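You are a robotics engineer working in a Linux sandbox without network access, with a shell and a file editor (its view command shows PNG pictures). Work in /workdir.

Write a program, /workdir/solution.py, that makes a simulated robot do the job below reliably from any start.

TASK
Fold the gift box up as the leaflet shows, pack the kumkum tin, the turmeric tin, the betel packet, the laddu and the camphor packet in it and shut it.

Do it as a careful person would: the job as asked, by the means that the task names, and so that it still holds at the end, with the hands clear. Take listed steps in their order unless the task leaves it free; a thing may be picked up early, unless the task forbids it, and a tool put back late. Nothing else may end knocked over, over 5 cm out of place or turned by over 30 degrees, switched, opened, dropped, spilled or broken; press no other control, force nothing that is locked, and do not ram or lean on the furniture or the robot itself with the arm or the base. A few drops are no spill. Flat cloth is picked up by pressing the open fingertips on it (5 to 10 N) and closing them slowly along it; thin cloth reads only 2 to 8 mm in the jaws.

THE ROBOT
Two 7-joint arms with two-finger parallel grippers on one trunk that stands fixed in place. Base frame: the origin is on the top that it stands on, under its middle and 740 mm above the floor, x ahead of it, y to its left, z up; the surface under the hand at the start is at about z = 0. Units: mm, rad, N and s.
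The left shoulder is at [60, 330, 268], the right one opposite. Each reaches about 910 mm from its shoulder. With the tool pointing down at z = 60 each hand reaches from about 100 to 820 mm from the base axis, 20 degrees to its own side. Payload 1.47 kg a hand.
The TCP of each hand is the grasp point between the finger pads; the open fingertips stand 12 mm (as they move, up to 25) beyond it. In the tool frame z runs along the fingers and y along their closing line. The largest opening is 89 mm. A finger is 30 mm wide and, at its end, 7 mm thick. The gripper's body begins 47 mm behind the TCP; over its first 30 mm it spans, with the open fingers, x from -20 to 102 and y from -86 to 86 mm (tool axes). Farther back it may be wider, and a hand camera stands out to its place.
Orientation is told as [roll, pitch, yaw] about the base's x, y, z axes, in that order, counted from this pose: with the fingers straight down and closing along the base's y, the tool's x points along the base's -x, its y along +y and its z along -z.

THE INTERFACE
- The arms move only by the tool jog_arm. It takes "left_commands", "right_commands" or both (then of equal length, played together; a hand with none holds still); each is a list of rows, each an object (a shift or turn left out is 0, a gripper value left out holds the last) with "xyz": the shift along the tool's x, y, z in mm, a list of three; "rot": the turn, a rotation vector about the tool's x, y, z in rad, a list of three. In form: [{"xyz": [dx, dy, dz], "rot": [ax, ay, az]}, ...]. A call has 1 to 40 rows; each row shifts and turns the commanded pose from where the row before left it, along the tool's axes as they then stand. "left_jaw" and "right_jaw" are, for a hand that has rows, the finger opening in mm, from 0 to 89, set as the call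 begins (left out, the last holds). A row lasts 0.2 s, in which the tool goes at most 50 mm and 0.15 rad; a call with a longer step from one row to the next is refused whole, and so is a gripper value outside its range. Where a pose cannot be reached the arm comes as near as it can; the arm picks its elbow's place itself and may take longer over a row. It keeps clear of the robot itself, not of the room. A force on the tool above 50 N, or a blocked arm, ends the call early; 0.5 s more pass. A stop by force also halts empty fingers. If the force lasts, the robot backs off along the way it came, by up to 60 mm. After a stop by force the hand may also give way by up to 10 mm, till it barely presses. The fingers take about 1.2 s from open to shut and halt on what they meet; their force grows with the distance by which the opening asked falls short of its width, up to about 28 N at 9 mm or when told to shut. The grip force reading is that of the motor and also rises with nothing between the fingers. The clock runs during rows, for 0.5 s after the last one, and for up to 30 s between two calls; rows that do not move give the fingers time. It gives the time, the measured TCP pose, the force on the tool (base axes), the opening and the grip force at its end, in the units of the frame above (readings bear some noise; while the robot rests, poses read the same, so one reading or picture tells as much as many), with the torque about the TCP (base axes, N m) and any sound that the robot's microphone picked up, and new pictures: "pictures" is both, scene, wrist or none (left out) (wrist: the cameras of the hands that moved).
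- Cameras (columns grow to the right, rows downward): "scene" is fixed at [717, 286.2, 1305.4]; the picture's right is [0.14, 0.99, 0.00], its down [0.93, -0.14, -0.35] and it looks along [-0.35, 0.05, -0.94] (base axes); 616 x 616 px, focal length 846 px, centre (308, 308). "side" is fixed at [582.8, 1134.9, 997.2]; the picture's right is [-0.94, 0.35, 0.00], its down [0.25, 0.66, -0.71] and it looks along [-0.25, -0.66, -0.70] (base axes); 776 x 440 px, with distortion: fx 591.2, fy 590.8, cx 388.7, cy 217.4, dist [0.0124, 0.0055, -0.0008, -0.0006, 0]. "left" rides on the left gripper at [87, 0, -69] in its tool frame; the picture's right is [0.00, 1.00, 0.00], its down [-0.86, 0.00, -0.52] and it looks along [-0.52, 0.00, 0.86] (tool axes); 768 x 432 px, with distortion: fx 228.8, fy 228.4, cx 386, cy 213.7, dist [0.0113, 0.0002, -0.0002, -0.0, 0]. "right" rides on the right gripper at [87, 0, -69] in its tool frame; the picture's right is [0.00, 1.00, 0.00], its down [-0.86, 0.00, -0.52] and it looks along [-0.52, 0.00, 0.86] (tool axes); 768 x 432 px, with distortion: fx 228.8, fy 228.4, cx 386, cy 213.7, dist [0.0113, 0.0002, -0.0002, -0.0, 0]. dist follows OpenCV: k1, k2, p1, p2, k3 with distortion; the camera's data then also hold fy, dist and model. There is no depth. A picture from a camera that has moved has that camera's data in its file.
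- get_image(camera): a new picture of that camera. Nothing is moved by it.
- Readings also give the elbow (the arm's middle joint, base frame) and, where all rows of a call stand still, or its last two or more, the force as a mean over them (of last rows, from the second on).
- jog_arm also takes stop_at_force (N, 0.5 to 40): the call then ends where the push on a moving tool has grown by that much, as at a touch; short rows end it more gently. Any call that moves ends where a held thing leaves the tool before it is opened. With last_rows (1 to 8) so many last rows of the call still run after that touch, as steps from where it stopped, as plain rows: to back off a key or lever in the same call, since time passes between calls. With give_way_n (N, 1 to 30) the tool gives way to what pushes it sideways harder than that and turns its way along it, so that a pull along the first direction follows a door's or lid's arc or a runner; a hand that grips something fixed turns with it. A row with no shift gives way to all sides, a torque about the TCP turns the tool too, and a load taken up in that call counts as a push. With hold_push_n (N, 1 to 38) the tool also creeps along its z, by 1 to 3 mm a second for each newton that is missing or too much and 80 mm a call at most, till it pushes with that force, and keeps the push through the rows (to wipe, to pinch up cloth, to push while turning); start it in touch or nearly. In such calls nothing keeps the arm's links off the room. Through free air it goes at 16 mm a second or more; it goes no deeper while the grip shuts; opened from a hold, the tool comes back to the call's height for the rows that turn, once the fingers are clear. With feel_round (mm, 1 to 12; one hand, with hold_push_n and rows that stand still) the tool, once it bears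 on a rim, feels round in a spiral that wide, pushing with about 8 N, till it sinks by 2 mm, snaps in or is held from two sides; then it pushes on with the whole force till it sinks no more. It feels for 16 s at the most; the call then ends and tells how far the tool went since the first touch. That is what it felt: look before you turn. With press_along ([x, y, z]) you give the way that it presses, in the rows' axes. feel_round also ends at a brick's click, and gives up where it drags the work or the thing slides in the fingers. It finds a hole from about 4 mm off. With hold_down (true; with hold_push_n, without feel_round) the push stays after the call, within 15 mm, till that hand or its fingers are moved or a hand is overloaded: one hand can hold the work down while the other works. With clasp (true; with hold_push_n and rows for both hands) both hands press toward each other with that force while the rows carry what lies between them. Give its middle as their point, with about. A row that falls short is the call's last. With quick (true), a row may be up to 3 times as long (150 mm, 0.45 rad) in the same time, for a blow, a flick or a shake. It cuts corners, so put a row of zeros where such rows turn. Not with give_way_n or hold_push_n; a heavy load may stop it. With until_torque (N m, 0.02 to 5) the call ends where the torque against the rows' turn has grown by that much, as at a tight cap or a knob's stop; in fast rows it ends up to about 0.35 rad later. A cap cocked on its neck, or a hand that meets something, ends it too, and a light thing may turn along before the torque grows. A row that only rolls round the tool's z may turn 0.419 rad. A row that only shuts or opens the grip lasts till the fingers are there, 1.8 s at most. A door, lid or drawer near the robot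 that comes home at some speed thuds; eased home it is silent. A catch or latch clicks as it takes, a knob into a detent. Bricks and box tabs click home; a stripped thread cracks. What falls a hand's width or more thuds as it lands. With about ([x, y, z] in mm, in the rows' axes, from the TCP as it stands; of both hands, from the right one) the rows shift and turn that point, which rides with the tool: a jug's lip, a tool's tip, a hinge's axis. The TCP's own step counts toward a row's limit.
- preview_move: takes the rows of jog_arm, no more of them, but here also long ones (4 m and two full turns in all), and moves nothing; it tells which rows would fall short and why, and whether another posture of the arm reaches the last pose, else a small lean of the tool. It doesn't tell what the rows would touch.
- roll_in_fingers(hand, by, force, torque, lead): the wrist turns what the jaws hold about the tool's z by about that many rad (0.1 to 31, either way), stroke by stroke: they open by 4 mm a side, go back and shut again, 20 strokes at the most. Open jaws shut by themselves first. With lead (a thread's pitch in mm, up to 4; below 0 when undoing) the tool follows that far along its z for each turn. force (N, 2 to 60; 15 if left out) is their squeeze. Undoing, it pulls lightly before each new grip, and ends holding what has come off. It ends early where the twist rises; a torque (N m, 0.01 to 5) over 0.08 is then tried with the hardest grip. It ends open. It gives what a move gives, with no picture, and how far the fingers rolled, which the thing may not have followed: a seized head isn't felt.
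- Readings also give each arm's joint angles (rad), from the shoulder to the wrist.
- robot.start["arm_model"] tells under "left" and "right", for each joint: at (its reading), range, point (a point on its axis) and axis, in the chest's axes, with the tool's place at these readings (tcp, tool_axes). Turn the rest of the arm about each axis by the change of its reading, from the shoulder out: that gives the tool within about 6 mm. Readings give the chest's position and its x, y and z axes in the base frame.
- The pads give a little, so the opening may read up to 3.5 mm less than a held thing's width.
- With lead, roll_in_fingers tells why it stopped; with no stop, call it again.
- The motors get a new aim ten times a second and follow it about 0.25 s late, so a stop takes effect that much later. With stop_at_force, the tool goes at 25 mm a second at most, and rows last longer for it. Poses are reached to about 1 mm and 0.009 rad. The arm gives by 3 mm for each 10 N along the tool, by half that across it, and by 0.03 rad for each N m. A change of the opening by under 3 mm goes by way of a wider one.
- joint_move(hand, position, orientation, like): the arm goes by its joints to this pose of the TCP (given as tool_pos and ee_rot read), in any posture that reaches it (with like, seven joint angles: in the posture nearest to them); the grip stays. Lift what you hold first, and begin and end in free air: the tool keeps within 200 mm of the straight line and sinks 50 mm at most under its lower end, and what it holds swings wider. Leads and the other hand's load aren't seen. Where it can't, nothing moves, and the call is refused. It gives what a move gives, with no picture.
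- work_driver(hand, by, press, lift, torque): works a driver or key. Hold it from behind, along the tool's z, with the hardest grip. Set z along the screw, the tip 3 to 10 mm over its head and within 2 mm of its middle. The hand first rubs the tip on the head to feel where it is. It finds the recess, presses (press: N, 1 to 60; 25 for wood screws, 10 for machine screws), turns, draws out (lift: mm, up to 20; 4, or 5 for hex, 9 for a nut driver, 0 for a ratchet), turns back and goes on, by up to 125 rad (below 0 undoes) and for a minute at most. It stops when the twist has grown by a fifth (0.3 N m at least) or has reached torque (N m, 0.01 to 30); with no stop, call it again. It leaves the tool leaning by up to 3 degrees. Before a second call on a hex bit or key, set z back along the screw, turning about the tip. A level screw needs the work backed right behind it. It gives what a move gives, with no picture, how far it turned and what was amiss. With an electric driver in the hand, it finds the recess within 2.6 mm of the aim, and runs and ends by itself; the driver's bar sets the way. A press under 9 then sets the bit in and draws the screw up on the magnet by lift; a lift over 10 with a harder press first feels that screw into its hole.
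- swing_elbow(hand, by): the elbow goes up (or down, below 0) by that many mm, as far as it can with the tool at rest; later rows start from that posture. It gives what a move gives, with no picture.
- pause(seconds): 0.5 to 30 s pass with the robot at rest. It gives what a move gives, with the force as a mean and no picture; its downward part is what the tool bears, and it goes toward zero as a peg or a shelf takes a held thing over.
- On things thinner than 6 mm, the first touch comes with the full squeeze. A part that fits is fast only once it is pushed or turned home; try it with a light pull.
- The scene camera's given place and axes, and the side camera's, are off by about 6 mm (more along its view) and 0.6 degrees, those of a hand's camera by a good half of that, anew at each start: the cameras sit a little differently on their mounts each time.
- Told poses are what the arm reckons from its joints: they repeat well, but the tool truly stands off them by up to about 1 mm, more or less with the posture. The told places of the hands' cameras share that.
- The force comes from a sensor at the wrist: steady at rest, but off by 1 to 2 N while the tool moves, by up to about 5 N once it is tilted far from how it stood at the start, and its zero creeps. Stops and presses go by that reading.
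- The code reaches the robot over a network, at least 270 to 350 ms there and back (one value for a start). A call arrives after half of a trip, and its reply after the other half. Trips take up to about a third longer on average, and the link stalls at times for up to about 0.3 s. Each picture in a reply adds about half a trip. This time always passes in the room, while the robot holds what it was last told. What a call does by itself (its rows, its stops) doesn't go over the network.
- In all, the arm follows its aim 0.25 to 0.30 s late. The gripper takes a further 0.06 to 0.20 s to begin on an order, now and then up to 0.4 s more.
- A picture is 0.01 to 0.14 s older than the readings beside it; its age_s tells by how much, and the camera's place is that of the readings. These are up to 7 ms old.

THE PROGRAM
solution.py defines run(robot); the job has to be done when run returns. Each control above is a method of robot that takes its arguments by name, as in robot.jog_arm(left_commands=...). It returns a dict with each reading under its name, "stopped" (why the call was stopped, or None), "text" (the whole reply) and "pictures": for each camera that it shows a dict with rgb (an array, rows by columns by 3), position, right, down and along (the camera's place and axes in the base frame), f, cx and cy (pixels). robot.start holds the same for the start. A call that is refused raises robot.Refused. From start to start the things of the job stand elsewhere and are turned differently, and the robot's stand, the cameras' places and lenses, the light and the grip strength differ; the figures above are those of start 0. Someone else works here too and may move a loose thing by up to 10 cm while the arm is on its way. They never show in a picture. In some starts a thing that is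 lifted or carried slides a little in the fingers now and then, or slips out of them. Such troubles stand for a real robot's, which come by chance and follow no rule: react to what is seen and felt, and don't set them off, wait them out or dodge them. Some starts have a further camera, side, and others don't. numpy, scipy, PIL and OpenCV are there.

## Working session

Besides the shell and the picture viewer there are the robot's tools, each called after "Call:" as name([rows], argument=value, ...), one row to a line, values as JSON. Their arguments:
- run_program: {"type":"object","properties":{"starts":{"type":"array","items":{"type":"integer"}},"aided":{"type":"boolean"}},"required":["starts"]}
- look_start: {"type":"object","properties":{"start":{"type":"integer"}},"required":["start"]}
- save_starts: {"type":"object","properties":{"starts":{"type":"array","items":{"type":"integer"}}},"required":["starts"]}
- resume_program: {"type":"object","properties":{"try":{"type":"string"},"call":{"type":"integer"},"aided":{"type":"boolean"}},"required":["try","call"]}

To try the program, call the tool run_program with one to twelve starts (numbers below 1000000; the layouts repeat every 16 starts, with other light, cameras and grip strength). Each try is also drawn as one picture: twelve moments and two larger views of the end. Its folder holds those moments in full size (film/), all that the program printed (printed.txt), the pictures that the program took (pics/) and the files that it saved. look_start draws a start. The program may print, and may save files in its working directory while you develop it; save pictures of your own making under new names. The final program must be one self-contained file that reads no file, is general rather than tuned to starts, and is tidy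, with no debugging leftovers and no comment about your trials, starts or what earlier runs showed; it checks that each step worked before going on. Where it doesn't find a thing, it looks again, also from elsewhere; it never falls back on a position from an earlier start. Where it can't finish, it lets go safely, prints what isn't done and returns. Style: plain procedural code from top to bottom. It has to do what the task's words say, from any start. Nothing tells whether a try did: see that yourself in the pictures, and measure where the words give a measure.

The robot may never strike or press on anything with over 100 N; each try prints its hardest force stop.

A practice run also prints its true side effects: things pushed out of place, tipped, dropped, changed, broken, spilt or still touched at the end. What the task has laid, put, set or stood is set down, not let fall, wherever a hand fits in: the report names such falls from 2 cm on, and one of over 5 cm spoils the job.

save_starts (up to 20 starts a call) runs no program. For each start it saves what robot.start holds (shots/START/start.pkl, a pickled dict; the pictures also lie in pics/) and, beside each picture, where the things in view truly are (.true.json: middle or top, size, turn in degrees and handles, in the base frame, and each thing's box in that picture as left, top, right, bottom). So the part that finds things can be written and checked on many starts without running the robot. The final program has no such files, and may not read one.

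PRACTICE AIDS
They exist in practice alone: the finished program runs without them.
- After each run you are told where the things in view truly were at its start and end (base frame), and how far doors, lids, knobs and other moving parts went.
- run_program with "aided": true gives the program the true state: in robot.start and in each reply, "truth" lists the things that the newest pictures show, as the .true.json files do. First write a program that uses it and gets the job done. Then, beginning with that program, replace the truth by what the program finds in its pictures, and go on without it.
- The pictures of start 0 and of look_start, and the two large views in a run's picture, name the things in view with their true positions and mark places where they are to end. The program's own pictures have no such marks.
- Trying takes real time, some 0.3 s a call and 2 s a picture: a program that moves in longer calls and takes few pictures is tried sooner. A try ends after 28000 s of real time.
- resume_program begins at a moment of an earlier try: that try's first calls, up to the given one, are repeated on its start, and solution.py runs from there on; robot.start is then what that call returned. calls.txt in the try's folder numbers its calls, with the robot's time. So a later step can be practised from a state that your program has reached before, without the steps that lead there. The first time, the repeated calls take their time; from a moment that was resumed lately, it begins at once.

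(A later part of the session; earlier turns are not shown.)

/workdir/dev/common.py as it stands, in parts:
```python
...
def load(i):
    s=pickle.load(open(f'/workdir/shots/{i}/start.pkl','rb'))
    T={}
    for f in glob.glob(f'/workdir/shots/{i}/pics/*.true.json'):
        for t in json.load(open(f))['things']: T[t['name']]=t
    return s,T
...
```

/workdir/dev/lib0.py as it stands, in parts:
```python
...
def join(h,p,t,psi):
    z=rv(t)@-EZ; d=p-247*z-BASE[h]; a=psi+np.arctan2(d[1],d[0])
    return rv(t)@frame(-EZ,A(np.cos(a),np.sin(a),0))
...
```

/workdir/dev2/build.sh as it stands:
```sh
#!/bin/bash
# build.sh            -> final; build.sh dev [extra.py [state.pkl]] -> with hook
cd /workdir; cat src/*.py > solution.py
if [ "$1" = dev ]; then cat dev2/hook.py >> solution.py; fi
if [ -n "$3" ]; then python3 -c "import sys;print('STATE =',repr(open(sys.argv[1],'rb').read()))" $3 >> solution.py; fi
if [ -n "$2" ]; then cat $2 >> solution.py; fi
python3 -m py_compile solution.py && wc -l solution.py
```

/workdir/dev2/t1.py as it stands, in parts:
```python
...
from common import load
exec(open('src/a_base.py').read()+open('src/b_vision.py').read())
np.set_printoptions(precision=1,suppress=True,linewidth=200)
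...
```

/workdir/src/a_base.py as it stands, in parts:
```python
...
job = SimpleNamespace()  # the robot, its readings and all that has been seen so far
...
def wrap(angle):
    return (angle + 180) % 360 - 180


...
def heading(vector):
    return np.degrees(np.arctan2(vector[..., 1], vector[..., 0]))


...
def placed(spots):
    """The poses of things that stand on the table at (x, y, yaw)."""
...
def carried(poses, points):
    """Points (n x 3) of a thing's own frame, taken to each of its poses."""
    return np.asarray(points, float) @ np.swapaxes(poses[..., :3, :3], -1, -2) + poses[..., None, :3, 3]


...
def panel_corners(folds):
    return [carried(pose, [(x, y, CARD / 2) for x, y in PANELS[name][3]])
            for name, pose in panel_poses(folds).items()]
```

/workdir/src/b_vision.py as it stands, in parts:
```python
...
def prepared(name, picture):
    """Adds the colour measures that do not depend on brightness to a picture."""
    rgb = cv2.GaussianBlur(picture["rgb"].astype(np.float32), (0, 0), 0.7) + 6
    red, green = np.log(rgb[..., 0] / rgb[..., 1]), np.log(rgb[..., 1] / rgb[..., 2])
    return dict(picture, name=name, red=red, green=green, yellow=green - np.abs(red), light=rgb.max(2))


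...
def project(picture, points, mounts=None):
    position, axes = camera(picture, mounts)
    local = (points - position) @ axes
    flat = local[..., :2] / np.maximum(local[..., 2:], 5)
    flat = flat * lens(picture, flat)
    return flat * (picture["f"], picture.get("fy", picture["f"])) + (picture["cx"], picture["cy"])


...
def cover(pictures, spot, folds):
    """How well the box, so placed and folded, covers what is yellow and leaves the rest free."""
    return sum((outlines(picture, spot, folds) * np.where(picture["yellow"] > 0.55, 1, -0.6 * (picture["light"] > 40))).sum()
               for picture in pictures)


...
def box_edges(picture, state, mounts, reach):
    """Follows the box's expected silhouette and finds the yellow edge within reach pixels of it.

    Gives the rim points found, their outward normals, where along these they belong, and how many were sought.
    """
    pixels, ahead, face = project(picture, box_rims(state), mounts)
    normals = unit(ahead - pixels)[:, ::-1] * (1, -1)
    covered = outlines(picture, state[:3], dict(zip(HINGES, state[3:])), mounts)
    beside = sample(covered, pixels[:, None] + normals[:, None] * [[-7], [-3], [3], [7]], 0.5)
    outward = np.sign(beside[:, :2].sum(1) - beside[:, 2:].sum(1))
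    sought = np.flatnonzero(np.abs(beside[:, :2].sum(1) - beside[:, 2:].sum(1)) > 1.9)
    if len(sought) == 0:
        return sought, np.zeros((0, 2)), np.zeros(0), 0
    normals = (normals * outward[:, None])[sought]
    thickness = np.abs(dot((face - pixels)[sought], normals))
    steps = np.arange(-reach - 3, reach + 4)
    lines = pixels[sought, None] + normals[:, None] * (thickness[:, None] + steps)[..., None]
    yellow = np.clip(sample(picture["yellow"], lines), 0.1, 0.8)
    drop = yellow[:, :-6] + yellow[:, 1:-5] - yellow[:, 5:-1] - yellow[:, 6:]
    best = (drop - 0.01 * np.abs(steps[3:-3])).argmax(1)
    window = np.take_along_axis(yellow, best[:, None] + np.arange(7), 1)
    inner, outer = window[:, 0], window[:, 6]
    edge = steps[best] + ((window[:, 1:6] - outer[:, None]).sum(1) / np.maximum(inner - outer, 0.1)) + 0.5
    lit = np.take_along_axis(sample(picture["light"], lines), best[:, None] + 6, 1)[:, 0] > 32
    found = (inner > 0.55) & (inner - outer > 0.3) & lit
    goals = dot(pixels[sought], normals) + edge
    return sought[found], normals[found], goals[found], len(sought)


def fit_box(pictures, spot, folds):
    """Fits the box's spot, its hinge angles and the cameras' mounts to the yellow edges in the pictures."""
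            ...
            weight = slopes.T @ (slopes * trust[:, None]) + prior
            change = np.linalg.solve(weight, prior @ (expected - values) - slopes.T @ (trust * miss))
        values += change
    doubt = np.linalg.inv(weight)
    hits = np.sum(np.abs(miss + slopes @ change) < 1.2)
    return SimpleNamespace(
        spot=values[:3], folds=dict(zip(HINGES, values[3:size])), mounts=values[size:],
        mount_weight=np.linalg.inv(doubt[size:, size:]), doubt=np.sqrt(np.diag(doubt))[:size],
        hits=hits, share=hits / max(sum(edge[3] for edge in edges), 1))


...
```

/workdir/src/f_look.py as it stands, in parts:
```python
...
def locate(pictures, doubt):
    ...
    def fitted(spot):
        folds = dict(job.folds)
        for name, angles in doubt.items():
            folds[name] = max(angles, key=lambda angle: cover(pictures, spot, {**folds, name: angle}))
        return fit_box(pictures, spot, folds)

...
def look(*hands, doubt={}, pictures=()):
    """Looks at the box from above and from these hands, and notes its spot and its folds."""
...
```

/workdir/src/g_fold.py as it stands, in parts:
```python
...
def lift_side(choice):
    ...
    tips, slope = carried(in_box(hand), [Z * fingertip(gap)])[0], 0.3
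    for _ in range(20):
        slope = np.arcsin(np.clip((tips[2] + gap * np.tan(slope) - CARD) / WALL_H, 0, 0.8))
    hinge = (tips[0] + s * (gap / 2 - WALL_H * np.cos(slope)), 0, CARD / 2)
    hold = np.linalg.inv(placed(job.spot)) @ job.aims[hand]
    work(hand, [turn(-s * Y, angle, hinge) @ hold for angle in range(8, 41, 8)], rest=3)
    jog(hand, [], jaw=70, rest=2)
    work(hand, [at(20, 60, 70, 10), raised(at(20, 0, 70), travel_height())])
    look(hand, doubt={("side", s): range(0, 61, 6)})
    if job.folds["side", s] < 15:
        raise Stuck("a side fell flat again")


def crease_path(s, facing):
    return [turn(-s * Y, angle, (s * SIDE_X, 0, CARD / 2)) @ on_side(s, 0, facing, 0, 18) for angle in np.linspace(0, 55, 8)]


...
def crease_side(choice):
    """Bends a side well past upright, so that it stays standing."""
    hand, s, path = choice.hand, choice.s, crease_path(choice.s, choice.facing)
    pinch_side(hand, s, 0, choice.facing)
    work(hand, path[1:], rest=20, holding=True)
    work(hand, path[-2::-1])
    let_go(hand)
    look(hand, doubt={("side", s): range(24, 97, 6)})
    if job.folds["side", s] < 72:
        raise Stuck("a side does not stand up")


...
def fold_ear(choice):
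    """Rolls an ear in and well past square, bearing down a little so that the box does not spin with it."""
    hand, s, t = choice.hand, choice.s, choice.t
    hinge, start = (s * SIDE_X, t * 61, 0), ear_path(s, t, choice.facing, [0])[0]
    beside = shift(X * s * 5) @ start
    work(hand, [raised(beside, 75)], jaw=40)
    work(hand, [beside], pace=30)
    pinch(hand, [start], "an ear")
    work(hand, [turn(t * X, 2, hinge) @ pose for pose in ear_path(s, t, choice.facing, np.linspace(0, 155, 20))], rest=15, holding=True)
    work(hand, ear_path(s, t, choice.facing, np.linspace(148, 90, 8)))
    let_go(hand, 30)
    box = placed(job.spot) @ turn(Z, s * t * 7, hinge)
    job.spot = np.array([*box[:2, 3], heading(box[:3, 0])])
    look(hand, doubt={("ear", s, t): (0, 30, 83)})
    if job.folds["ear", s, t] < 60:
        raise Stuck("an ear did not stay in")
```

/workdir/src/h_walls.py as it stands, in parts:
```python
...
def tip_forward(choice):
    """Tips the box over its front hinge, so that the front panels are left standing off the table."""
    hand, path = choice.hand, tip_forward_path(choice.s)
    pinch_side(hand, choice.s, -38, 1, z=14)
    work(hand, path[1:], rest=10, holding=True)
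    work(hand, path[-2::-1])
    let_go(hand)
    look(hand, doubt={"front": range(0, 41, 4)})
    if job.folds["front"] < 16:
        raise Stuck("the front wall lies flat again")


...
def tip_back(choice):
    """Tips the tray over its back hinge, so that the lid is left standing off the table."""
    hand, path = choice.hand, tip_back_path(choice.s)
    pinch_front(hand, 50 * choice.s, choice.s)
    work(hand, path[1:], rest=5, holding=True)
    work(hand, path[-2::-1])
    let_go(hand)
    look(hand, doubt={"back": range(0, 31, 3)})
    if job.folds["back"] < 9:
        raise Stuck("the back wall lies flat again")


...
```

Call:
run_program(starts=[9], aided=true)

```text
start 9: the program ran to its end; ended at 242 s after 122 calls; force stops 0; side effects: none; picture: runs/077_start9/film.png
truly, at the start (base frame, mm): gift box middle [259.0, -12.0, 2.0], turned 70.0 degrees; kumkum tin middle [186.0, -224.0, 19.0], turned -106.0 degrees; gift box inside top [257.0, -11.0, 3.0], turned 70.0 degrees; turmeric tin middle [186.0, -307.0, 19.0], turned -102.0 degrees; betel packet middle [342.0, -236.0, 19.0], turned -94.0 degrees; laddu middle [262.0, -272.0, 24.0], turned -98.0 degrees; camphor packet middle [337.0, -323.0, 19.0], turned -90.0 degrees; gift box inner wall middle [397.0, -62.0, 2.0], turned to -0.0 degrees (shut 90.0, open 0.0); gift box wall top middle [370.0, -52.0, 2.0], turned to -0.0 degrees (shut 90.0, open 0.0); gift box front wall middle [343.0, -43.0, 2.0], turned to -0.0 degrees (shut 90.0, open 0.0); gift box right front ear middle [387.0, 77.0, 2.0], turned to -0.0 degrees (shut 90.0, open 0.0); gift box left front ear middle [300.0, -162.0, 2.0], turned to -0.0 degrees (shut 90.0, open 0.0); gift box right side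 middle [302.0, 108.0, 2.0], turned to 0.0 degrees (shut 90.0, open 0.0); gift box left side middle [215.0, -131.0, 2.0], turned to 0.0 degrees (shut 90.0, open 0.0); purple felt board middle [262.0, -272.0, 5.0], turned -96.0 degrees; gift box back wall middle [174.0, 19.0, 2.0], turned to -0.0 degrees (shut 90.0, open 0.0)
truly, at the end (base frame, mm): gift box middle [229.0, 2.0, 2.0], turned 71.0 degrees; kumkum tin middle [186.0, -234.0, 19.0], turned -108.0 degrees; gift box inside top [228.0, 3.0, 3.0], turned 71.0 degrees; turmeric tin middle [183.0, -316.0, 19.0], turned -104.0 degrees; betel packet middle [341.0, -252.0, 19.0], turned -96.0 degrees; laddu middle [260.0, -284.0, 24.0], turned -100.0 degrees; camphor packet middle [333.0, -338.0, 19.0], turned -92.0 degrees; gift box left front ear middle [266.0, -91.0, 30.0], turned to 80.4 degrees (shut 90.0, open 0.0); gift box left side middle [195.0, -97.0, 27.0], turned to 82.8 degrees (shut 90.0, open 0.0); gift box front wall middle [314.0, -27.0, 2.0], turned to 0.1 degrees (shut 90.0, open 0.0); gift box wall top middle [341.0, -36.0, 2.0], turned to 0.0 degrees (shut 90.0, open 0.0); gift box inner wall middle [368.0, -46.0, 2.0], turned to 0.0 degrees (shut 90.0, open 0.0); purple felt board middle [260.0, -285.0, 5.0], turned -98.0 degrees; gift box right front ear middle [315.0, 53.0, 31.0], turned to 82.1 degrees (shut 90.0, open 0.0); gift box left back ear middle [110.0, -70.0, 27.0], turned to -4.9 degrees (shut 90.0, open 0.0); gift box back wall middle [144.0, 32.0, 2.0], turned to -0.1 degrees (shut 90.0, open 0.0)
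truly, parts that move: gift box inner wall turns from 90 (shut) to 0 (open) degrees: -0 at the start, -0 to -0 on the way, 0 at the end; gift box wall top turns from 90 (shut) to 0 (open) degrees: -0 at the start, -0 to -0 on the way, 0 at the end; gift box front wall turns from 90 (shut) to 0 (open) degrees: -0 at the start, -0 to 0.8 on the way, 0.1 at the end; gift box right front ear turns from 90 (shut) to 0 (open) degrees: -0 at the start, -16.9 to 147.9 on the way, 82.1 at the end; gift box left front ear turns from 90 (shut) to 0 (open) degrees: -0 at the start, -17.7 to 146.7 on the way, 80.4 at the end; gift box right side turns from 90 (shut) to 0 (open) degrees: 0 at the start, 0 to 142.3 on the way, 81.6 at the end; gift box left side turns from 90 (shut) to 0 (open) degrees: 0 at the start, 0 to 144.3 on the way, 82.8 at the end; gift box back wall turns from 90 (shut) to 0 (open) degrees: -0 at the start, -0.8 to 1 on the way, -0.1 at the end
/-5
STATE 97 191s do(fold_ear, ear_ways(out), [ear_ways([ear]) for ear in out]
  98 195s l travel/rise tip [ 67.8 -66.4 113.8] F [ 0.1  0.4 -0.1] w 30.0 g 0.1 
  99 198s l travel/swing tip [-101.8  -97.3  113.9] F [-0.4  0.3 -0.3] w 30.0 g 0.1 
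LOOK 101 ['s', 'l'] [247.7   4.   61.3] err [0.3 1.6 0.3] share 0.44 hits 101 cpu 2.3 s+=85/82 e++=-0/-4 e+-=83/82 s-=86/82 e-+=0/-5 e--=0/-5
WAY 101 room 55 {'hand': 'left', 'dislike': 0, 's': -1, 't': -1, 'facing': 1}
  102 203s l do/fold_ear tip [-106.3  -96.2   74.9] F [-0.2  0.4  0.4] w 40.1 g 0.0 
  103 204s l do/fold_ear tip [-106.5  -96.5   27.7] F [-0.1  0.3  0. ] w 40.1 g 0.1 
  104 206s l fold_ear/pinch tip [-101.5  -96.9   26.7] F [0.1 0.3 0.6] w 2.9 g 24.7 
  105 214s l do/fold_ear tip [-86.7 -26.4  27.4] F [0.8 0.4 4.7] w 3.2 g 24.8 
  106 217s l do/fold_ear tip [-65.9 -61.5  26.8] F [-0.1  0.3  0.7] w 3.2 g 25.1 
  107 219s l fold_ear/let_go tip [-66.  -61.2  26.5] F [-0.1  0.2  0.3] w 30.0 g 0.1 
  108 220s l let_go/rise tip [-66.7 -61.  113.6] F [-0.1 -0.2  0.5] w 30.0 g 0.0 
LOOK 110 ['s', 'l'] [227.8   3.5  70.8] err [ 1.   1.6 -0.2] share 0.59 hits 180 cpu 2.0 s+=84/82 e+-=84/82 s-=84/83 e-+=0/-5 e--=0/80
Trying again, as an ear did not stay in.
STATE 110 220s do(fold_ear, ear_ways(out), [ear_ways([ear]) for ear in out]
  111 226s l travel/swing tip [-101.9  -96.8  113.6] F [ 0.1 -0.1  0.1] w 30.0 g 0.0 
LOOK 113 ['s', 'l'] [227.4   3.7  70.8] err [ 1.1  2.  -0.2] share 0.41 hits 94 cpu 3.3 s+=84 e+-=83/82 s-=87/83 e-+=0/-5 e--=0/80
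WAY 113 room 55 {'hand': 'left', 'dislike': 0, 's': -1, 't': -1, 'facing': 1}
  114 232s l do/fold_ear tip [-106.7  -96.9   74.6] F [0.1 0.3 0. ] w 40.1 g 0.1 
  115 234s l do/fold_ear tip [-106.3  -97.2   27.8] F [-0.2  0.   0.6] w 40.1 g 0.1 
  116 235s l fold_ear/pinch tip [-101.4  -97.1   27.2] F [-0.1  0.3  0.3] w 0.0 g 22.9 
  117 237s l fold_ear/pinch tip [-101.5  -97.1   27.2] F [-0.1  0.4  0.4] w 0.0 g 21.9 
Trying again, as the left hand missed an ear.
  118 238s l recover/let_go tip [-101.5  -97.1   27.2] F [-0.   0.3  0.3] w 0.0 g 22.5 
  119 240s l let_go/rise tip [-101.7  -97.7  114.2] F [-0.5  0.3  0.2] w 0.0 g 22.1 
STATE 119 240s do(fold_ear, ear_ways(out), [ear_ways([ear]) for ear in out]
  120 241s l travel/swing tip [-101.8  -96.8  113.5] F [0.  0.  0.1] w 0.0 g 22.7 
LOOK 122 ['s', 'l'] [226.1  -1.1  72.1] err [-3.9  1.8  1.1] share 0.32 hits 101 cpu 1.9 s+=78 e+-=83/82 s-=91/83 e-+=0/-5 e--=0/80
Not done: the box cannot be made out.
END 122 241s
```

```bash
cd /workdir; ls runs/077_start9; cut -c1-170 runs/077_start9/printed.txt | grep -v "travel/\|let_go" | head -90
```

```text
calls.txt
film
film.png
looks.pkl
pics
printed.txt
solution.py
state_110.pkl
state_119.pkl
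state_37.pkl
state_49.pkl
state_7.pkl
state_73.pkl
state_85.pkl
state_97.pkl
  1 2s l survey/rise tip [459.7 -54.3 332.1] F [ 0.  -0.1  0.2] w 88.7 g 0.1 
  2 3s r survey/rise tip [ 380.4 -515.4  332. ] F [ 0.3  0.4 -0.8] w 88.7 g 0.1 
  3 6s l survey/swing tip [358.3 356.3 317.4] F [-0.2 -0.2 -0.2] w 88.7 g 0.0 
  4 10s r survey/swing tip [ 358.8 -355.9  317.5] F [ 0.1  0.4 -0.2] w 88.7 g 0.1 
LOOK 7 ['s', 'l', 'r', 's', 'l', 'r'] [259.3  -7.7  70. ] err [ 4.2  1.2 -0. ] share 0.66 hits 447 cpu 3.1 
ROOM [-199.7   -4.1   83. ] 89.0 [ 261.5 -274.8   84. ] [259.3  -7.7  70. ]
STATE 7 10s do(lift_side, lift_ways(flat), [crease_ways([s]) for s in fl
  10 24s l try_camera/swing tip [113.8   0.1 121.7] F [-0.2  0.  -0.1] w 88.7 g 0.0 
  12 30s l try_camera/swing tip [113.6   0.  121.6] F [ 0.3 -0.1  0.1] w 88.7 g 0.0 
  14 33s l try_camera/swing tip [113.6   0.1 121.2] F [-0.1  0.4 -0.1] w 88.7 g 0.1 
LOOK 15 ['l', 'l', 'l', 's'] [256.4 -11.5  69.8] err [-0.4  2.6 -0.2] share 0.73 hits 357 cpu 0.4 
LOOK 17 ['s', 'l'] [256.3 -11.3  69.8] err [-0.3  2.8 -0.2] share 0.74 hits 196 cpu 0.3 
WAY 17 room 88 {'hand': 'left', 'dislike': 0.0, 's': 1, 'y': 0, 'facing': -1}
  18 37s l do/lift_side tip [113.1   0.6  86.5] F [-0.3  0.2  0.1] w 88.7 g 0.1 
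  19 38s l do/lift_side tip [113.3   0.1   9. ] F [-0.5  0.5  0.2] w 88.7 g 0.1 
  20 40s l lift_side/touch_down tip [113.2  -0.4   2.8] F [-0.1 -0.   0.5] w 88.7 g 0.1 stopped in row 7 (left hand): the force on the tool changed 
  21 42s l do/lift_side tip [110.8  -0.6   0.9] F [-3.7  1.5 10.2] w 90.1 g 2.0 
  22 45s l do/lift_side tip [111.3  -2.6   1.5] F [ 6.6  1.2 17.6] w 77.5 g 16.3 
  23 47s l do/lift_side tip [106.9  -2.5  12.2] F [ 2.3 -1.2 11.5] w 75.2 g 8.7 
  24 49s l do/lift_side tip [113.9  -0.2  14.5] F [-0.4 -0.   0.3] w 88.7 g 0.2 
  25 51s l do/lift_side tip [110.8  -1.2   1. ] F [-3.5  1.6  9.9] w 90.1 g 2.2 
  26 53s l do/lift_side tip [110.9  -2.2   1.5] F [ 7.2  4.2 20.7] w 76.8 g 17.0 
  27 55s l do/lift_side tip [107.5  -2.2  10.7] F [ 3.9 -1.2  8.9] w 74.9 g 7.7 
  28 57s l do/lift_side tip [114.3   0.6  14.3] F [ 0.  -0.1  0.4] w 88.3 g 0.1 
  29 58s l do/lift_side tip [124.3   0.7  18.1] F [0.  0.4 0.1] w 61.6 g 0.0 
  30 60s l do/lift_side tip [122.   -0.3   1.1] F [-3.3  3.5 11. ] w 63.3 g 4.3 
  31 62s l do/lift_side tip [124.9  -2.3   3.7] F [ 7.3  2.2 18.8] w 41.2 g 24.7 
  32 64s l do/lift_side tip [125.9   0.3  18.1] F [4.2 1.6 7.2] w 17.7 g 23.9 
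  33 66s l do/lift_side tip [105.9  -0.3  38.6] F [ 1.4  1.4 10.3] w 15.2 g 19.4 
  34 70s l do/lift_side tip [100.4  -0.2  44.6] F [-0.1  0.5  0.4] w 69.9 g 0.1 
  35 72s l do/lift_side tip [121.5   0.5 115.2] F [-0.   0.1 -0.1] w 69.9 g 0.1 
LOOK 37 ['s', 'l'] [252.6 -22.8  70.3] err [ 0.4  2.7 -0.7] share 0.66 hits 165 cpu 0.3 s+=48/42
STATE 37 72s do(crease_side, crease_ways(low), [lift_ways([s]) for s in f
LOOK 40 ['s', 'l'] [252.5 -22.7  70.3] err [ 0.4  2.8 -0.7] share 0.68 hits 175 cpu 0.4 s+=43/42
WAY 40 room 60 {'hand': 'left', 'dislike': 0, 's': 1, 'facing': -1}
  41 78s l crease_side/pinch_side tip [122.2   0.5  79.4] F [0.3 0.  0.2] w 66.9 g 0.1 
  42 79s l crease_side/pinch_side tip [122.8   0.4  10.6] F [ 0.3  0.  -0.1] w 66.9 g 0.0 
  43 82s l pinch_side/pinch tip [101.3  -0.2  17.7] F [ 0.3 -0.1 -0.5] w 2.9 g 25.1 
  44 89s l do/crease_side tip [86.5 -0.3 12. ] F [-0.9  0.3  3.6] w 3.2 g 25.2 
  45 91s l do/crease_side tip [101.7  -0.1  18.1] F [ 0.3 -0.3  0.1] w 2.9 g 25.0 
LOOK 49 ['s', 'l'] [250.4 -22.5  69.9] err [-0.4  2.6 -0.1] share 0.70 hits 177 cpu 0.4 s+=84/82 e++=0/-4 e+-=-0/-4
STATE 49 94s do(lift_side, lift_ways(flat), [crease_ways([s]) for s in fl
LOOK 53 ['s', 'l'] [251.2 -21.2  69.8] err [ 1.1  2.3 -0.2] share 0.49 hits 127 cpu 1.7 s+=84/82 e++=0/-4 e+-=-0/-4
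WAY 53 room 15 {'hand': 'left', 'dislike': 0.0, 's': -1, 'y': 0, 'facing': -1}
  54 104s l do/lift_side tip [-113.    -0.1   86.8] F [0.2 0.1 0. ] w 88.7 g 0.1 
  55 105s l do/lift_side tip [-113.4    0.1    9.1] F [-0.   0.1  0.4] w 88.7 g 0.1 
  56 108s l lift_side/touch_down tip [-113.4   -0.     2.7] F [0.5 0.3 0.5] w 88.7 g 0.1 stopped in row 8 (left hand): the force on the tool changed 
  57 109s l do/lift_side tip [-112.8   -0.8    1.6] F [ 4.3  2.4 11.8] w 89.1 g 1.1 
  58 111s l do/lift_side tip [-114.9   -1.1    2.6] F [-1.6  2.7 14.9] w 76.8 g 13.9 
  59 114s l do/lift_side tip [-111.4   -1.5   13.1] F [-2.7  1.2 10.1] w 74.9 g 7.8 
  60 116s l do/lift_side tip [-113.8   -0.2   14.8] F [-0.2  0.  -0.4] w 88.7 g 0.0 
  61 117s l do/lift_side tip [-113.1   -0.8    1.4] F [ 4.3  2.5 12.2] w 89.1 g 1.8 
  62 120s l do/lift_side tip [-115.    -1.8    2.7] F [-1.4  2.4 15.5] w 76.4 g 12.9 
  63 122s l do/lift_side tip [-111.4   -1.6   13.1] F [-3.6  0.2 10. ] w 74.5 g 7.7 
  64 124s l do/lift_side tip [-113.2   -0.2   14.8] F [ 0.2  0.1 -0.2] w 88.7 g 0.0 
  65 126s l do/lift_side tip [-124.8    0.3   17.9] F [-0.3  0.4  0. ] w 61.6 g 0.1 
  66 127s l do/lift_side tip [-124.6   -0.5    2.2] F [ 3.1  2.5 12.1] w 63.3 g 4.3 
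  67 130s l do/lift_side tip [-132.2   -1.     6.6] F [-4.5  4.4 17.3] w 33.6 g 24.5 
  68 132s l do/lift_side tip [-125.6   -0.9   19.6] F [0.2 1.1 6.3] w 16.3 g 26.1 
  69 134s l do/lift_side tip [-108.3   -1.2   39.7] F [ 1.   0.9 12.2] w 13.7 g 17.9 
  70 138s l do/lift_side tip [-103.6   -1.3   45.4] F [-0.2 -0.2  0.3] w 69.9 g 0.0 
  71 140s l do/lift_side tip [-121.2   -0.   118.1] F [-0.1 -0.3  0. ] w 69.9 g 0.0 
LOOK 73 ['s', 'l'] [259.   -8.   69.5] err [-0.7  1.8 -0.5] share 0.56 hits 135 cpu 2.3 s+=82 s-=49/43
STATE 73 140s do(crease_side, crease_ways(low), [lift_ways([s]) for s in f
LOOK 76 ['s', 'l'] [260.8  -7.9  69.5] err [ 0.1  0.2 -0.5] share 0.56 hits 139 cpu 1.9 s+=82 s-=49/43
WAY 76 room 38 {'hand': 'left', 'dislike': 0, 's': -1, 'facing': -1}
  77 150s l crease_side/pinch_side tip [-120.5    0.6   78.8] F [0.1 0.5 0. ] w 63.6 g 0.1 
  78 151s l crease_side/pinch_side tip [-120.6    0.    11.1] F [0.1 0.1 0.1] w 63.6 g 0.1 
  79 154s l pinch_side/pinch tip [-101.6   -1.9   21.2] F [ 1.5 -0.2  7.8] w 2.9 g 24.8 
  80 160s l do/crease_side tip [-88.2  -0.6  13.1] F [0.8 1.  6.8] w 2.9 g 25.4 
  81 163s l do/crease_side tip [-103.6    0.    21.5] F [-0.9  2.6  8. ] w 2.9 g 25.1 
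LOOK 85 ['s', 'l'] [257.8  -9.4  68.9] err [-0.3  2.2 -0.1] share 0.48 hits 127 cpu 2.0 s+=83/80 s-=86/82 e-+=0/-5 e--=0/-5
STATE 85 167s do(fold_ear, ear_ways(out), [ear_ways([ear]) for ear in out]
LOOK 88 ['s', 'l'] [258.1  -9.7  69.2] err [-0.4  1.9  0.2] share 0.64 hits 177 cpu 0.2 s+=82/80 e++=0/-4 e+-=-0/-4 s-=85/82 e--=0/-5
WAY 88 room 113 {'hand': 'left', 'dislike': 0, 's': 1, 't': -1, 'facing': -1}
  89 174s l do/fold_ear tip [106.4 -97.4  74.9] F [ 0.2  0.3 -0.2] w 40.1 g 0.0 
  90 176s l do/fold_ear tip [106.6 -97.1  27.9] F [0.  0.5 0.2] w 40.1 g 0.1 
  91 178s l fold_ear/pinch tip [102.3 -97.2  27. ] F [-0.2  0.3  0.2] w 2.9 g 24.4 
  92 186s l do/fold_ear tip [ 86.2 -27.3  28.2] F [-2.2  0.   5.7] w 3.2 g 24.6 
  93 188s l do/fold_ear tip [ 66.  -61.   26.8] F [-0.5  0.8  0.9] w 2.9 g 24.8 
LOOK 97 ['s', 'l'] [247.7   3.4  61. ] err [-0.3  1.4  0. ] share 0.56 hits 131 cpu 1.8 s+=83/82 e++=-0/-4 e+-=83/82 s-=85/82 e--=0/-5
STATE 97 191s do(fold_ear, ear_ways(out), [ear_ways([ear]) for ear in out]
LOOK 101 ['s', 'l'] [247.7   4.   61.3] err [0.3 1.6 0.3] share 0.44 hits 101 cpu 2.3 s+=85/82 e++=-0/-4 e+-=83/82 s-=86/82 e-+=0/-5 e--=0/-5
WAY 101 room 55 {'hand': 'left', 'dislike': 0, 's': -1, 't': -1, 'facing': 1}
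  102 203s l do/fold_ear tip [-106.3  -96.2   74.9] F [-0.2  0.4  0.4] w 40.1 g 0.0 
  103 204s l do/fold_ear tip [-106.5  -96.5   27.7] F [-0.1  0.3  0. ] w 40.1 g 0.1 
  104 206s l fold_ear/pinch tip [-101.5  -96.9   26.7] F [0.1 0.3 0.6] w 2.9 g 24.7 
  105 214s l do/fold_ear tip [-86.7 -26.4  27.4] F [0.8 0.4 4.7] w 3.2 g 24.8 
  106 217s l do/fold_ear tip [-65.9 -61.5  26.8] F [-0.1  0.3  0.7] w 3.2 g 25.1 
LOOK 110 ['s', 'l'] [227.8   3.5  70.8] err [ 1.   1.6 -0.2] share 0.59 hits 180 cpu 2.0 s+=84/82 e+-=84/82 s-=84/83 e-+=0/-5 e--=0/80
```

```bash
cd /workdir; cat > dev2/vis.py <<'E'
import sys,time,pickle,glob
exec(''.join(open(f).read() for f in sorted(glob.glob('/workdir/src/*.py'))))
np.set_printoptions(precision=1,suppress=True,linewidth=220)
def short(n): return n[:2] if isinstance(n, str) else n[0][0] + "".join("+" if v > 0 else "-" for v in n[1:])
def looks(run):
    L=pickle.load(open(glob.glob('/workdir/runs/%s*/looks.pkl'%run)[0],'rb'))
    return {l['n']:l for l in L}
def setup(l):
    job.spot,job.folds,job.mounts,job.mount_weight=l['spot'],dict(l['folds']),l['mounts'],l['weight']
    return [prepared(p['name'],dict(p,rgb=cv2.imdecode(p['rgb'],1))) for p in l['pictures']]
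def overlay(p,spot,folds,mounts=None,crop=True,H=430):
    im=cv2.resize(p['rgb'][...,::-1].copy(),None,fx=2,fy=2,interpolation=cv2.INTER_CUBIC); Q=[]
    for c in panel_corners(folds):
        q=project(p,carried(placed(spot),c),mounts)*2+0.5; Q.append(q); cv2.polylines(im,[np.int32(np.clip(q,-9999,9999)*8)],1,(255,0,0),1,cv2.LINE_AA,3)
    if crop:
        Q=np.concatenate(Q); a=np.int32(np.maximum(Q.min(0)-40,0)); b=np.int32(Q.max(0)+40); im=im[a[1]:b[1],a[0]:b[0]]
    return cv2.resize(im,(int(im.shape[1]*H/im.shape[0]),H),interpolation=cv2.INTER_AREA)
def sheet(rows,name='/tmp/o.png'):
    rows=[np.hstack(r) for r in rows]; W=max(r.shape[1] for r in rows)
    cv2.imwrite(name,np.vstack([np.pad(r,((0,0),(0,W-r.shape[1]),(0,0))) for r in rows]))
def err(spot,ts): return np.append((spot[:2]-ts[:2])@placed(ts)[:2,:2],wrap(spot[2]-ts[2]))
E
cat > /tmp/v1.py <<'E'
exec(open('dev2/vis.py').read())
L=looks('077'); rows=[]
for n in (17,110):
    l=L[n]; P=setup(l); ts,tf=l['truth']; f={**l['folds'],**tf}
    rows.append([overlay(p,ts,f,H=520) for p in P]); print(l['things']['gift box'],job.mounts)
sheet(rows)
E
python3 /tmp/v1.py
```

```text
{'name': 'gift box', 'centre': [259.0, -12.0, 2.0], 'size': [203.0, 128.0, 3.0], 'yaw': 70.0, 'tilt': 0, 'foot_top_z': [0.0, 3.0]} [ 0.7 -1.1 -2.3  0.2  0.2 -0.2 -0.5 -1.  -6.2  0.1  0.   0.1  0.   0.   0.   0.   0.   0. ]
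{'name': 'gift box', 'centre': [229.0, 2.0, 2.0], 'size': [203.0, 128.0, 3.0], 'yaw': 71.0, 'tilt': 0, 'foot_top_z': [0.0, 3.0]} [ 0.7 -1.1 -2.3  0.2  0.2 -0.2 -0.5 -1.  -6.2  0.1  0.   0.1  0.   0.   0.   0.   0.   0. ]
```

View /tmp/o.png

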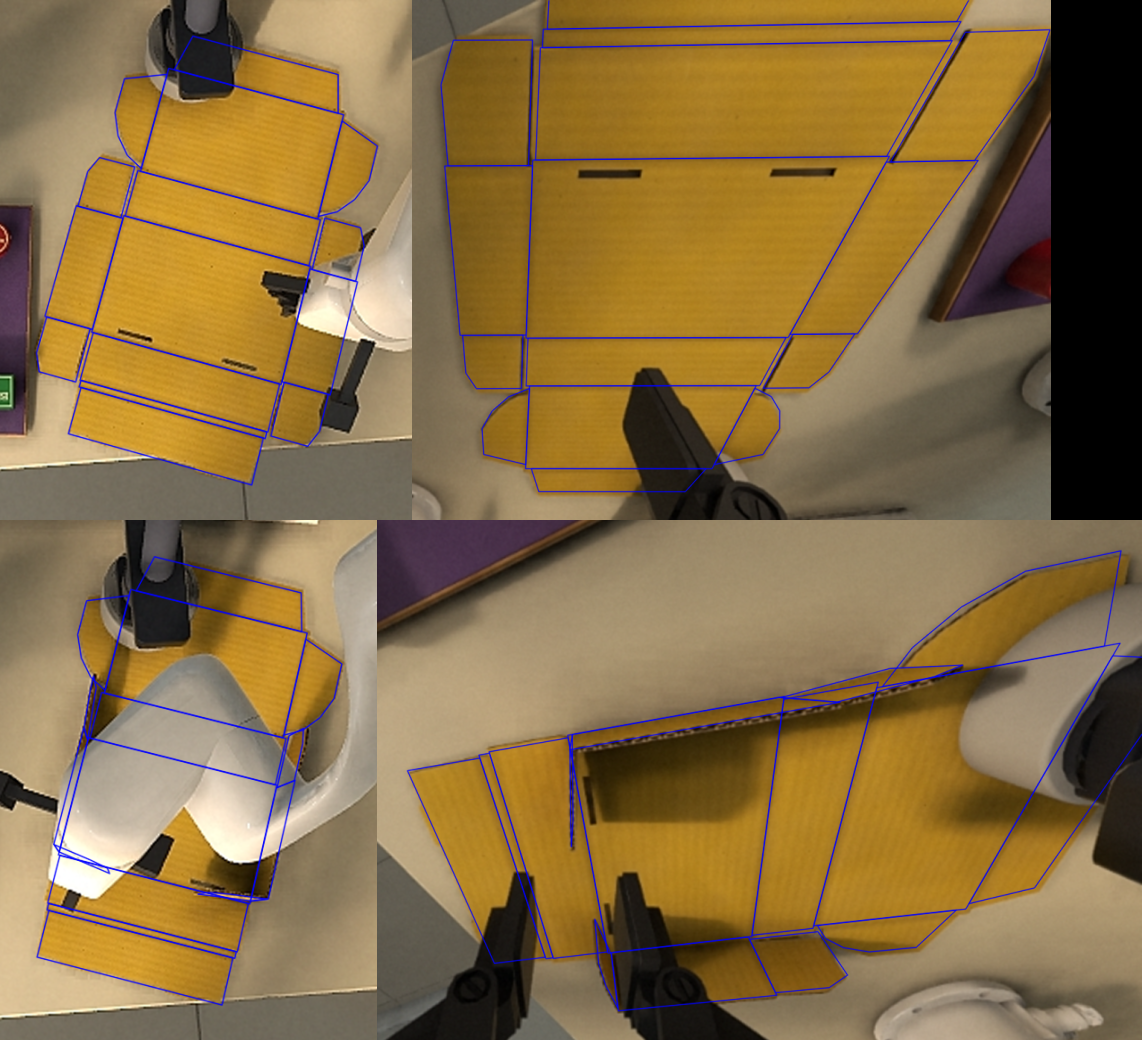

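```bash
cd /workdir; python3 - <<'E'
s=open('src/b_vision.py').read()
s=s.replace("Gives the rim points found, their outward normals, where along these they belong, and how many were sought.",
"Gives the rim points found, their outward normals, where along these they belong, and at how many points\n    the yellow goes on beyond the silhouette.")
s=s.replace("    return sought[found], normals[found], goals[found], len(sought)","    return sought[found], normals[found], goals[found], np.sum(yellow[:, reach + 6] > 0.55)")
s=s.replace("share=hits / max(sum(edge[3] for edge in edges), 1))","share=hits / (hits + 2 * sum(edge[3] for edge in edges) + 10))")
open('src/b_vision.py','w').write(s)
s=open('src/f_look.py').read()
s=s.replace("key=lambda angle: cover(pictures, spot, {**folds, name: angle}))","key=lambda angle: cover(pictures, spot, {**folds, name: angle}) - 4 * abs(angle - job.folds[name]))")
open('src/f_look.py','w').write(s)
s=open('src/g_fold.py').read()
s=s.replace('''    look(hand, doubt={("side", s): range(0, 61, 6)})''','''    job.folds["side", s] = 42
    look(hand, doubt={("side", s): range(0, 61, 6)})''')
s=s.replace('''    look(hand, doubt={("side", s): range(24, 97, 6)})''','''    job.folds["side", s] = 84
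    look(hand, doubt={("side", s): range(24, 97, 6)})''')
s=s.replace('''    job.spot = np.array([*box[:2, 3], heading(box[:3, 0])])
''','''    job.spot, job.folds["ear", s, t] = np.array([*box[:2, 3], heading(box[:3, 0])]), 83
''')
open('src/g_fold.py','w').write(s)
s=open('src/h_walls.py').read()
s=s.replace('''    look(hand, doubt={"front": range(0, 41, 4)})''','''    job.folds["front"] = 24
    look(hand, doubt={"front": range(0, 41, 4)})''')
s=s.replace('''    look(hand, doubt={"back": range(0, 31, 3)})''','''    job.folds["back"] = 15
    look(hand, doubt={"back": range(0, 31, 3)})''')
open('src/h_walls.py','w').write(s)
E
cat > /tmp/v2.py <<'E'
exec(open('dev2/vis.py').read())
L=looks(sys.argv[1]); rng=np.random.default_rng(0)
for n,l in L.items():
    P=setup(l); ts,tf=l['truth']; f={**l['folds'],**{k:v for k,v in tf.items() if v>10}}
    out=[]
    for d in ((0,0,0),(25,0,0),(0,40,0),(0,0,14),(60,-50,10),(0,104,180)):
        sp=np.append(carried(placed(ts),[(d[0],d[1],0)])[0,:2],ts[2]+d[2]); r=fit_box(P,sp,f); e=err(r.spot,ts)
        out.append('%s%.2f/%d'%('' if np.abs(e).max()<6 else 'X',r.share,r.hits))
    print(n,*out)
E
python3 /tmp/v2.py 077
```

```text
7 0.96/445 0.97/447 0.96/448 0.96/449 X0.11/50 X0.29/153
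15 0.93/358 0.93/360 0.92/360 0.25/76 X0.03/12 X0.29/98
17 0.88/196 0.88/196 0.88/196 0.88/173 X0.03/6 X0.29/63
37 0.90/191 0.90/191 0.90/190 0.24/44 X0.03/8 X0.30/59
40 0.85/176 0.85/176 0.85/176 0.20/36 X0.03/7 X0.31/71
49 0.88/177 0.88/178 0.87/175 0.24/40 X0.03/6 X0.31/58
53 0.85/127 0.85/127 X0.35/61 0.84/125 X0.05/9 X0.18/37
73 0.85/126 0.85/124 X0.39/70 0.85/129 X0.03/5 X0.16/39
76 0.92/131 0.93/131 X0.43/74 X0.17/25 X0.15/22 X0.28/52
85 0.84/122 0.86/126 X0.40/66 X0.18/45 X0.04/11 X0.38/56
88 0.83/176 0.83/175 0.84/175 0.86/172 X0.03/11 X0.34/81
97 0.89/134 0.89/134 X0.24/46 0.58/104 X0.06/14 X0.53/69
101 0.91/101 0.91/101 X0.12/21 0.91/102 X0.03/5 X0.32/36
110 0.88/177 0.88/177 X0.30/67 0.89/177 X0.05/12 X0.44/76
113 0.80/99 0.80/98 X0.18/35 0.26/30 X0.08/15 X0.37/43
122 0.79/95 0.79/95 X0.18/32 0.44/48 X0.05/10 X0.29/37
```

```bash
cd /workdir; sed -i 's/^SURE, UNSURE = .*/SURE, UNSURE = 0.72, 0.55  # how far the edges seen agree with the box as fitted/' src/f_look.py; sed -i 's/np.linspace(0, 55, 8)\]$/np.linspace(0, 56, 8)]/; s/work(hand, path\[1:\], rest=20, holding=True)/work(hand, path[1:], rest=28, holding=True)/' src/g_fold.py; dev2/build.sh dev
```

```text
1512 solution.py
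```

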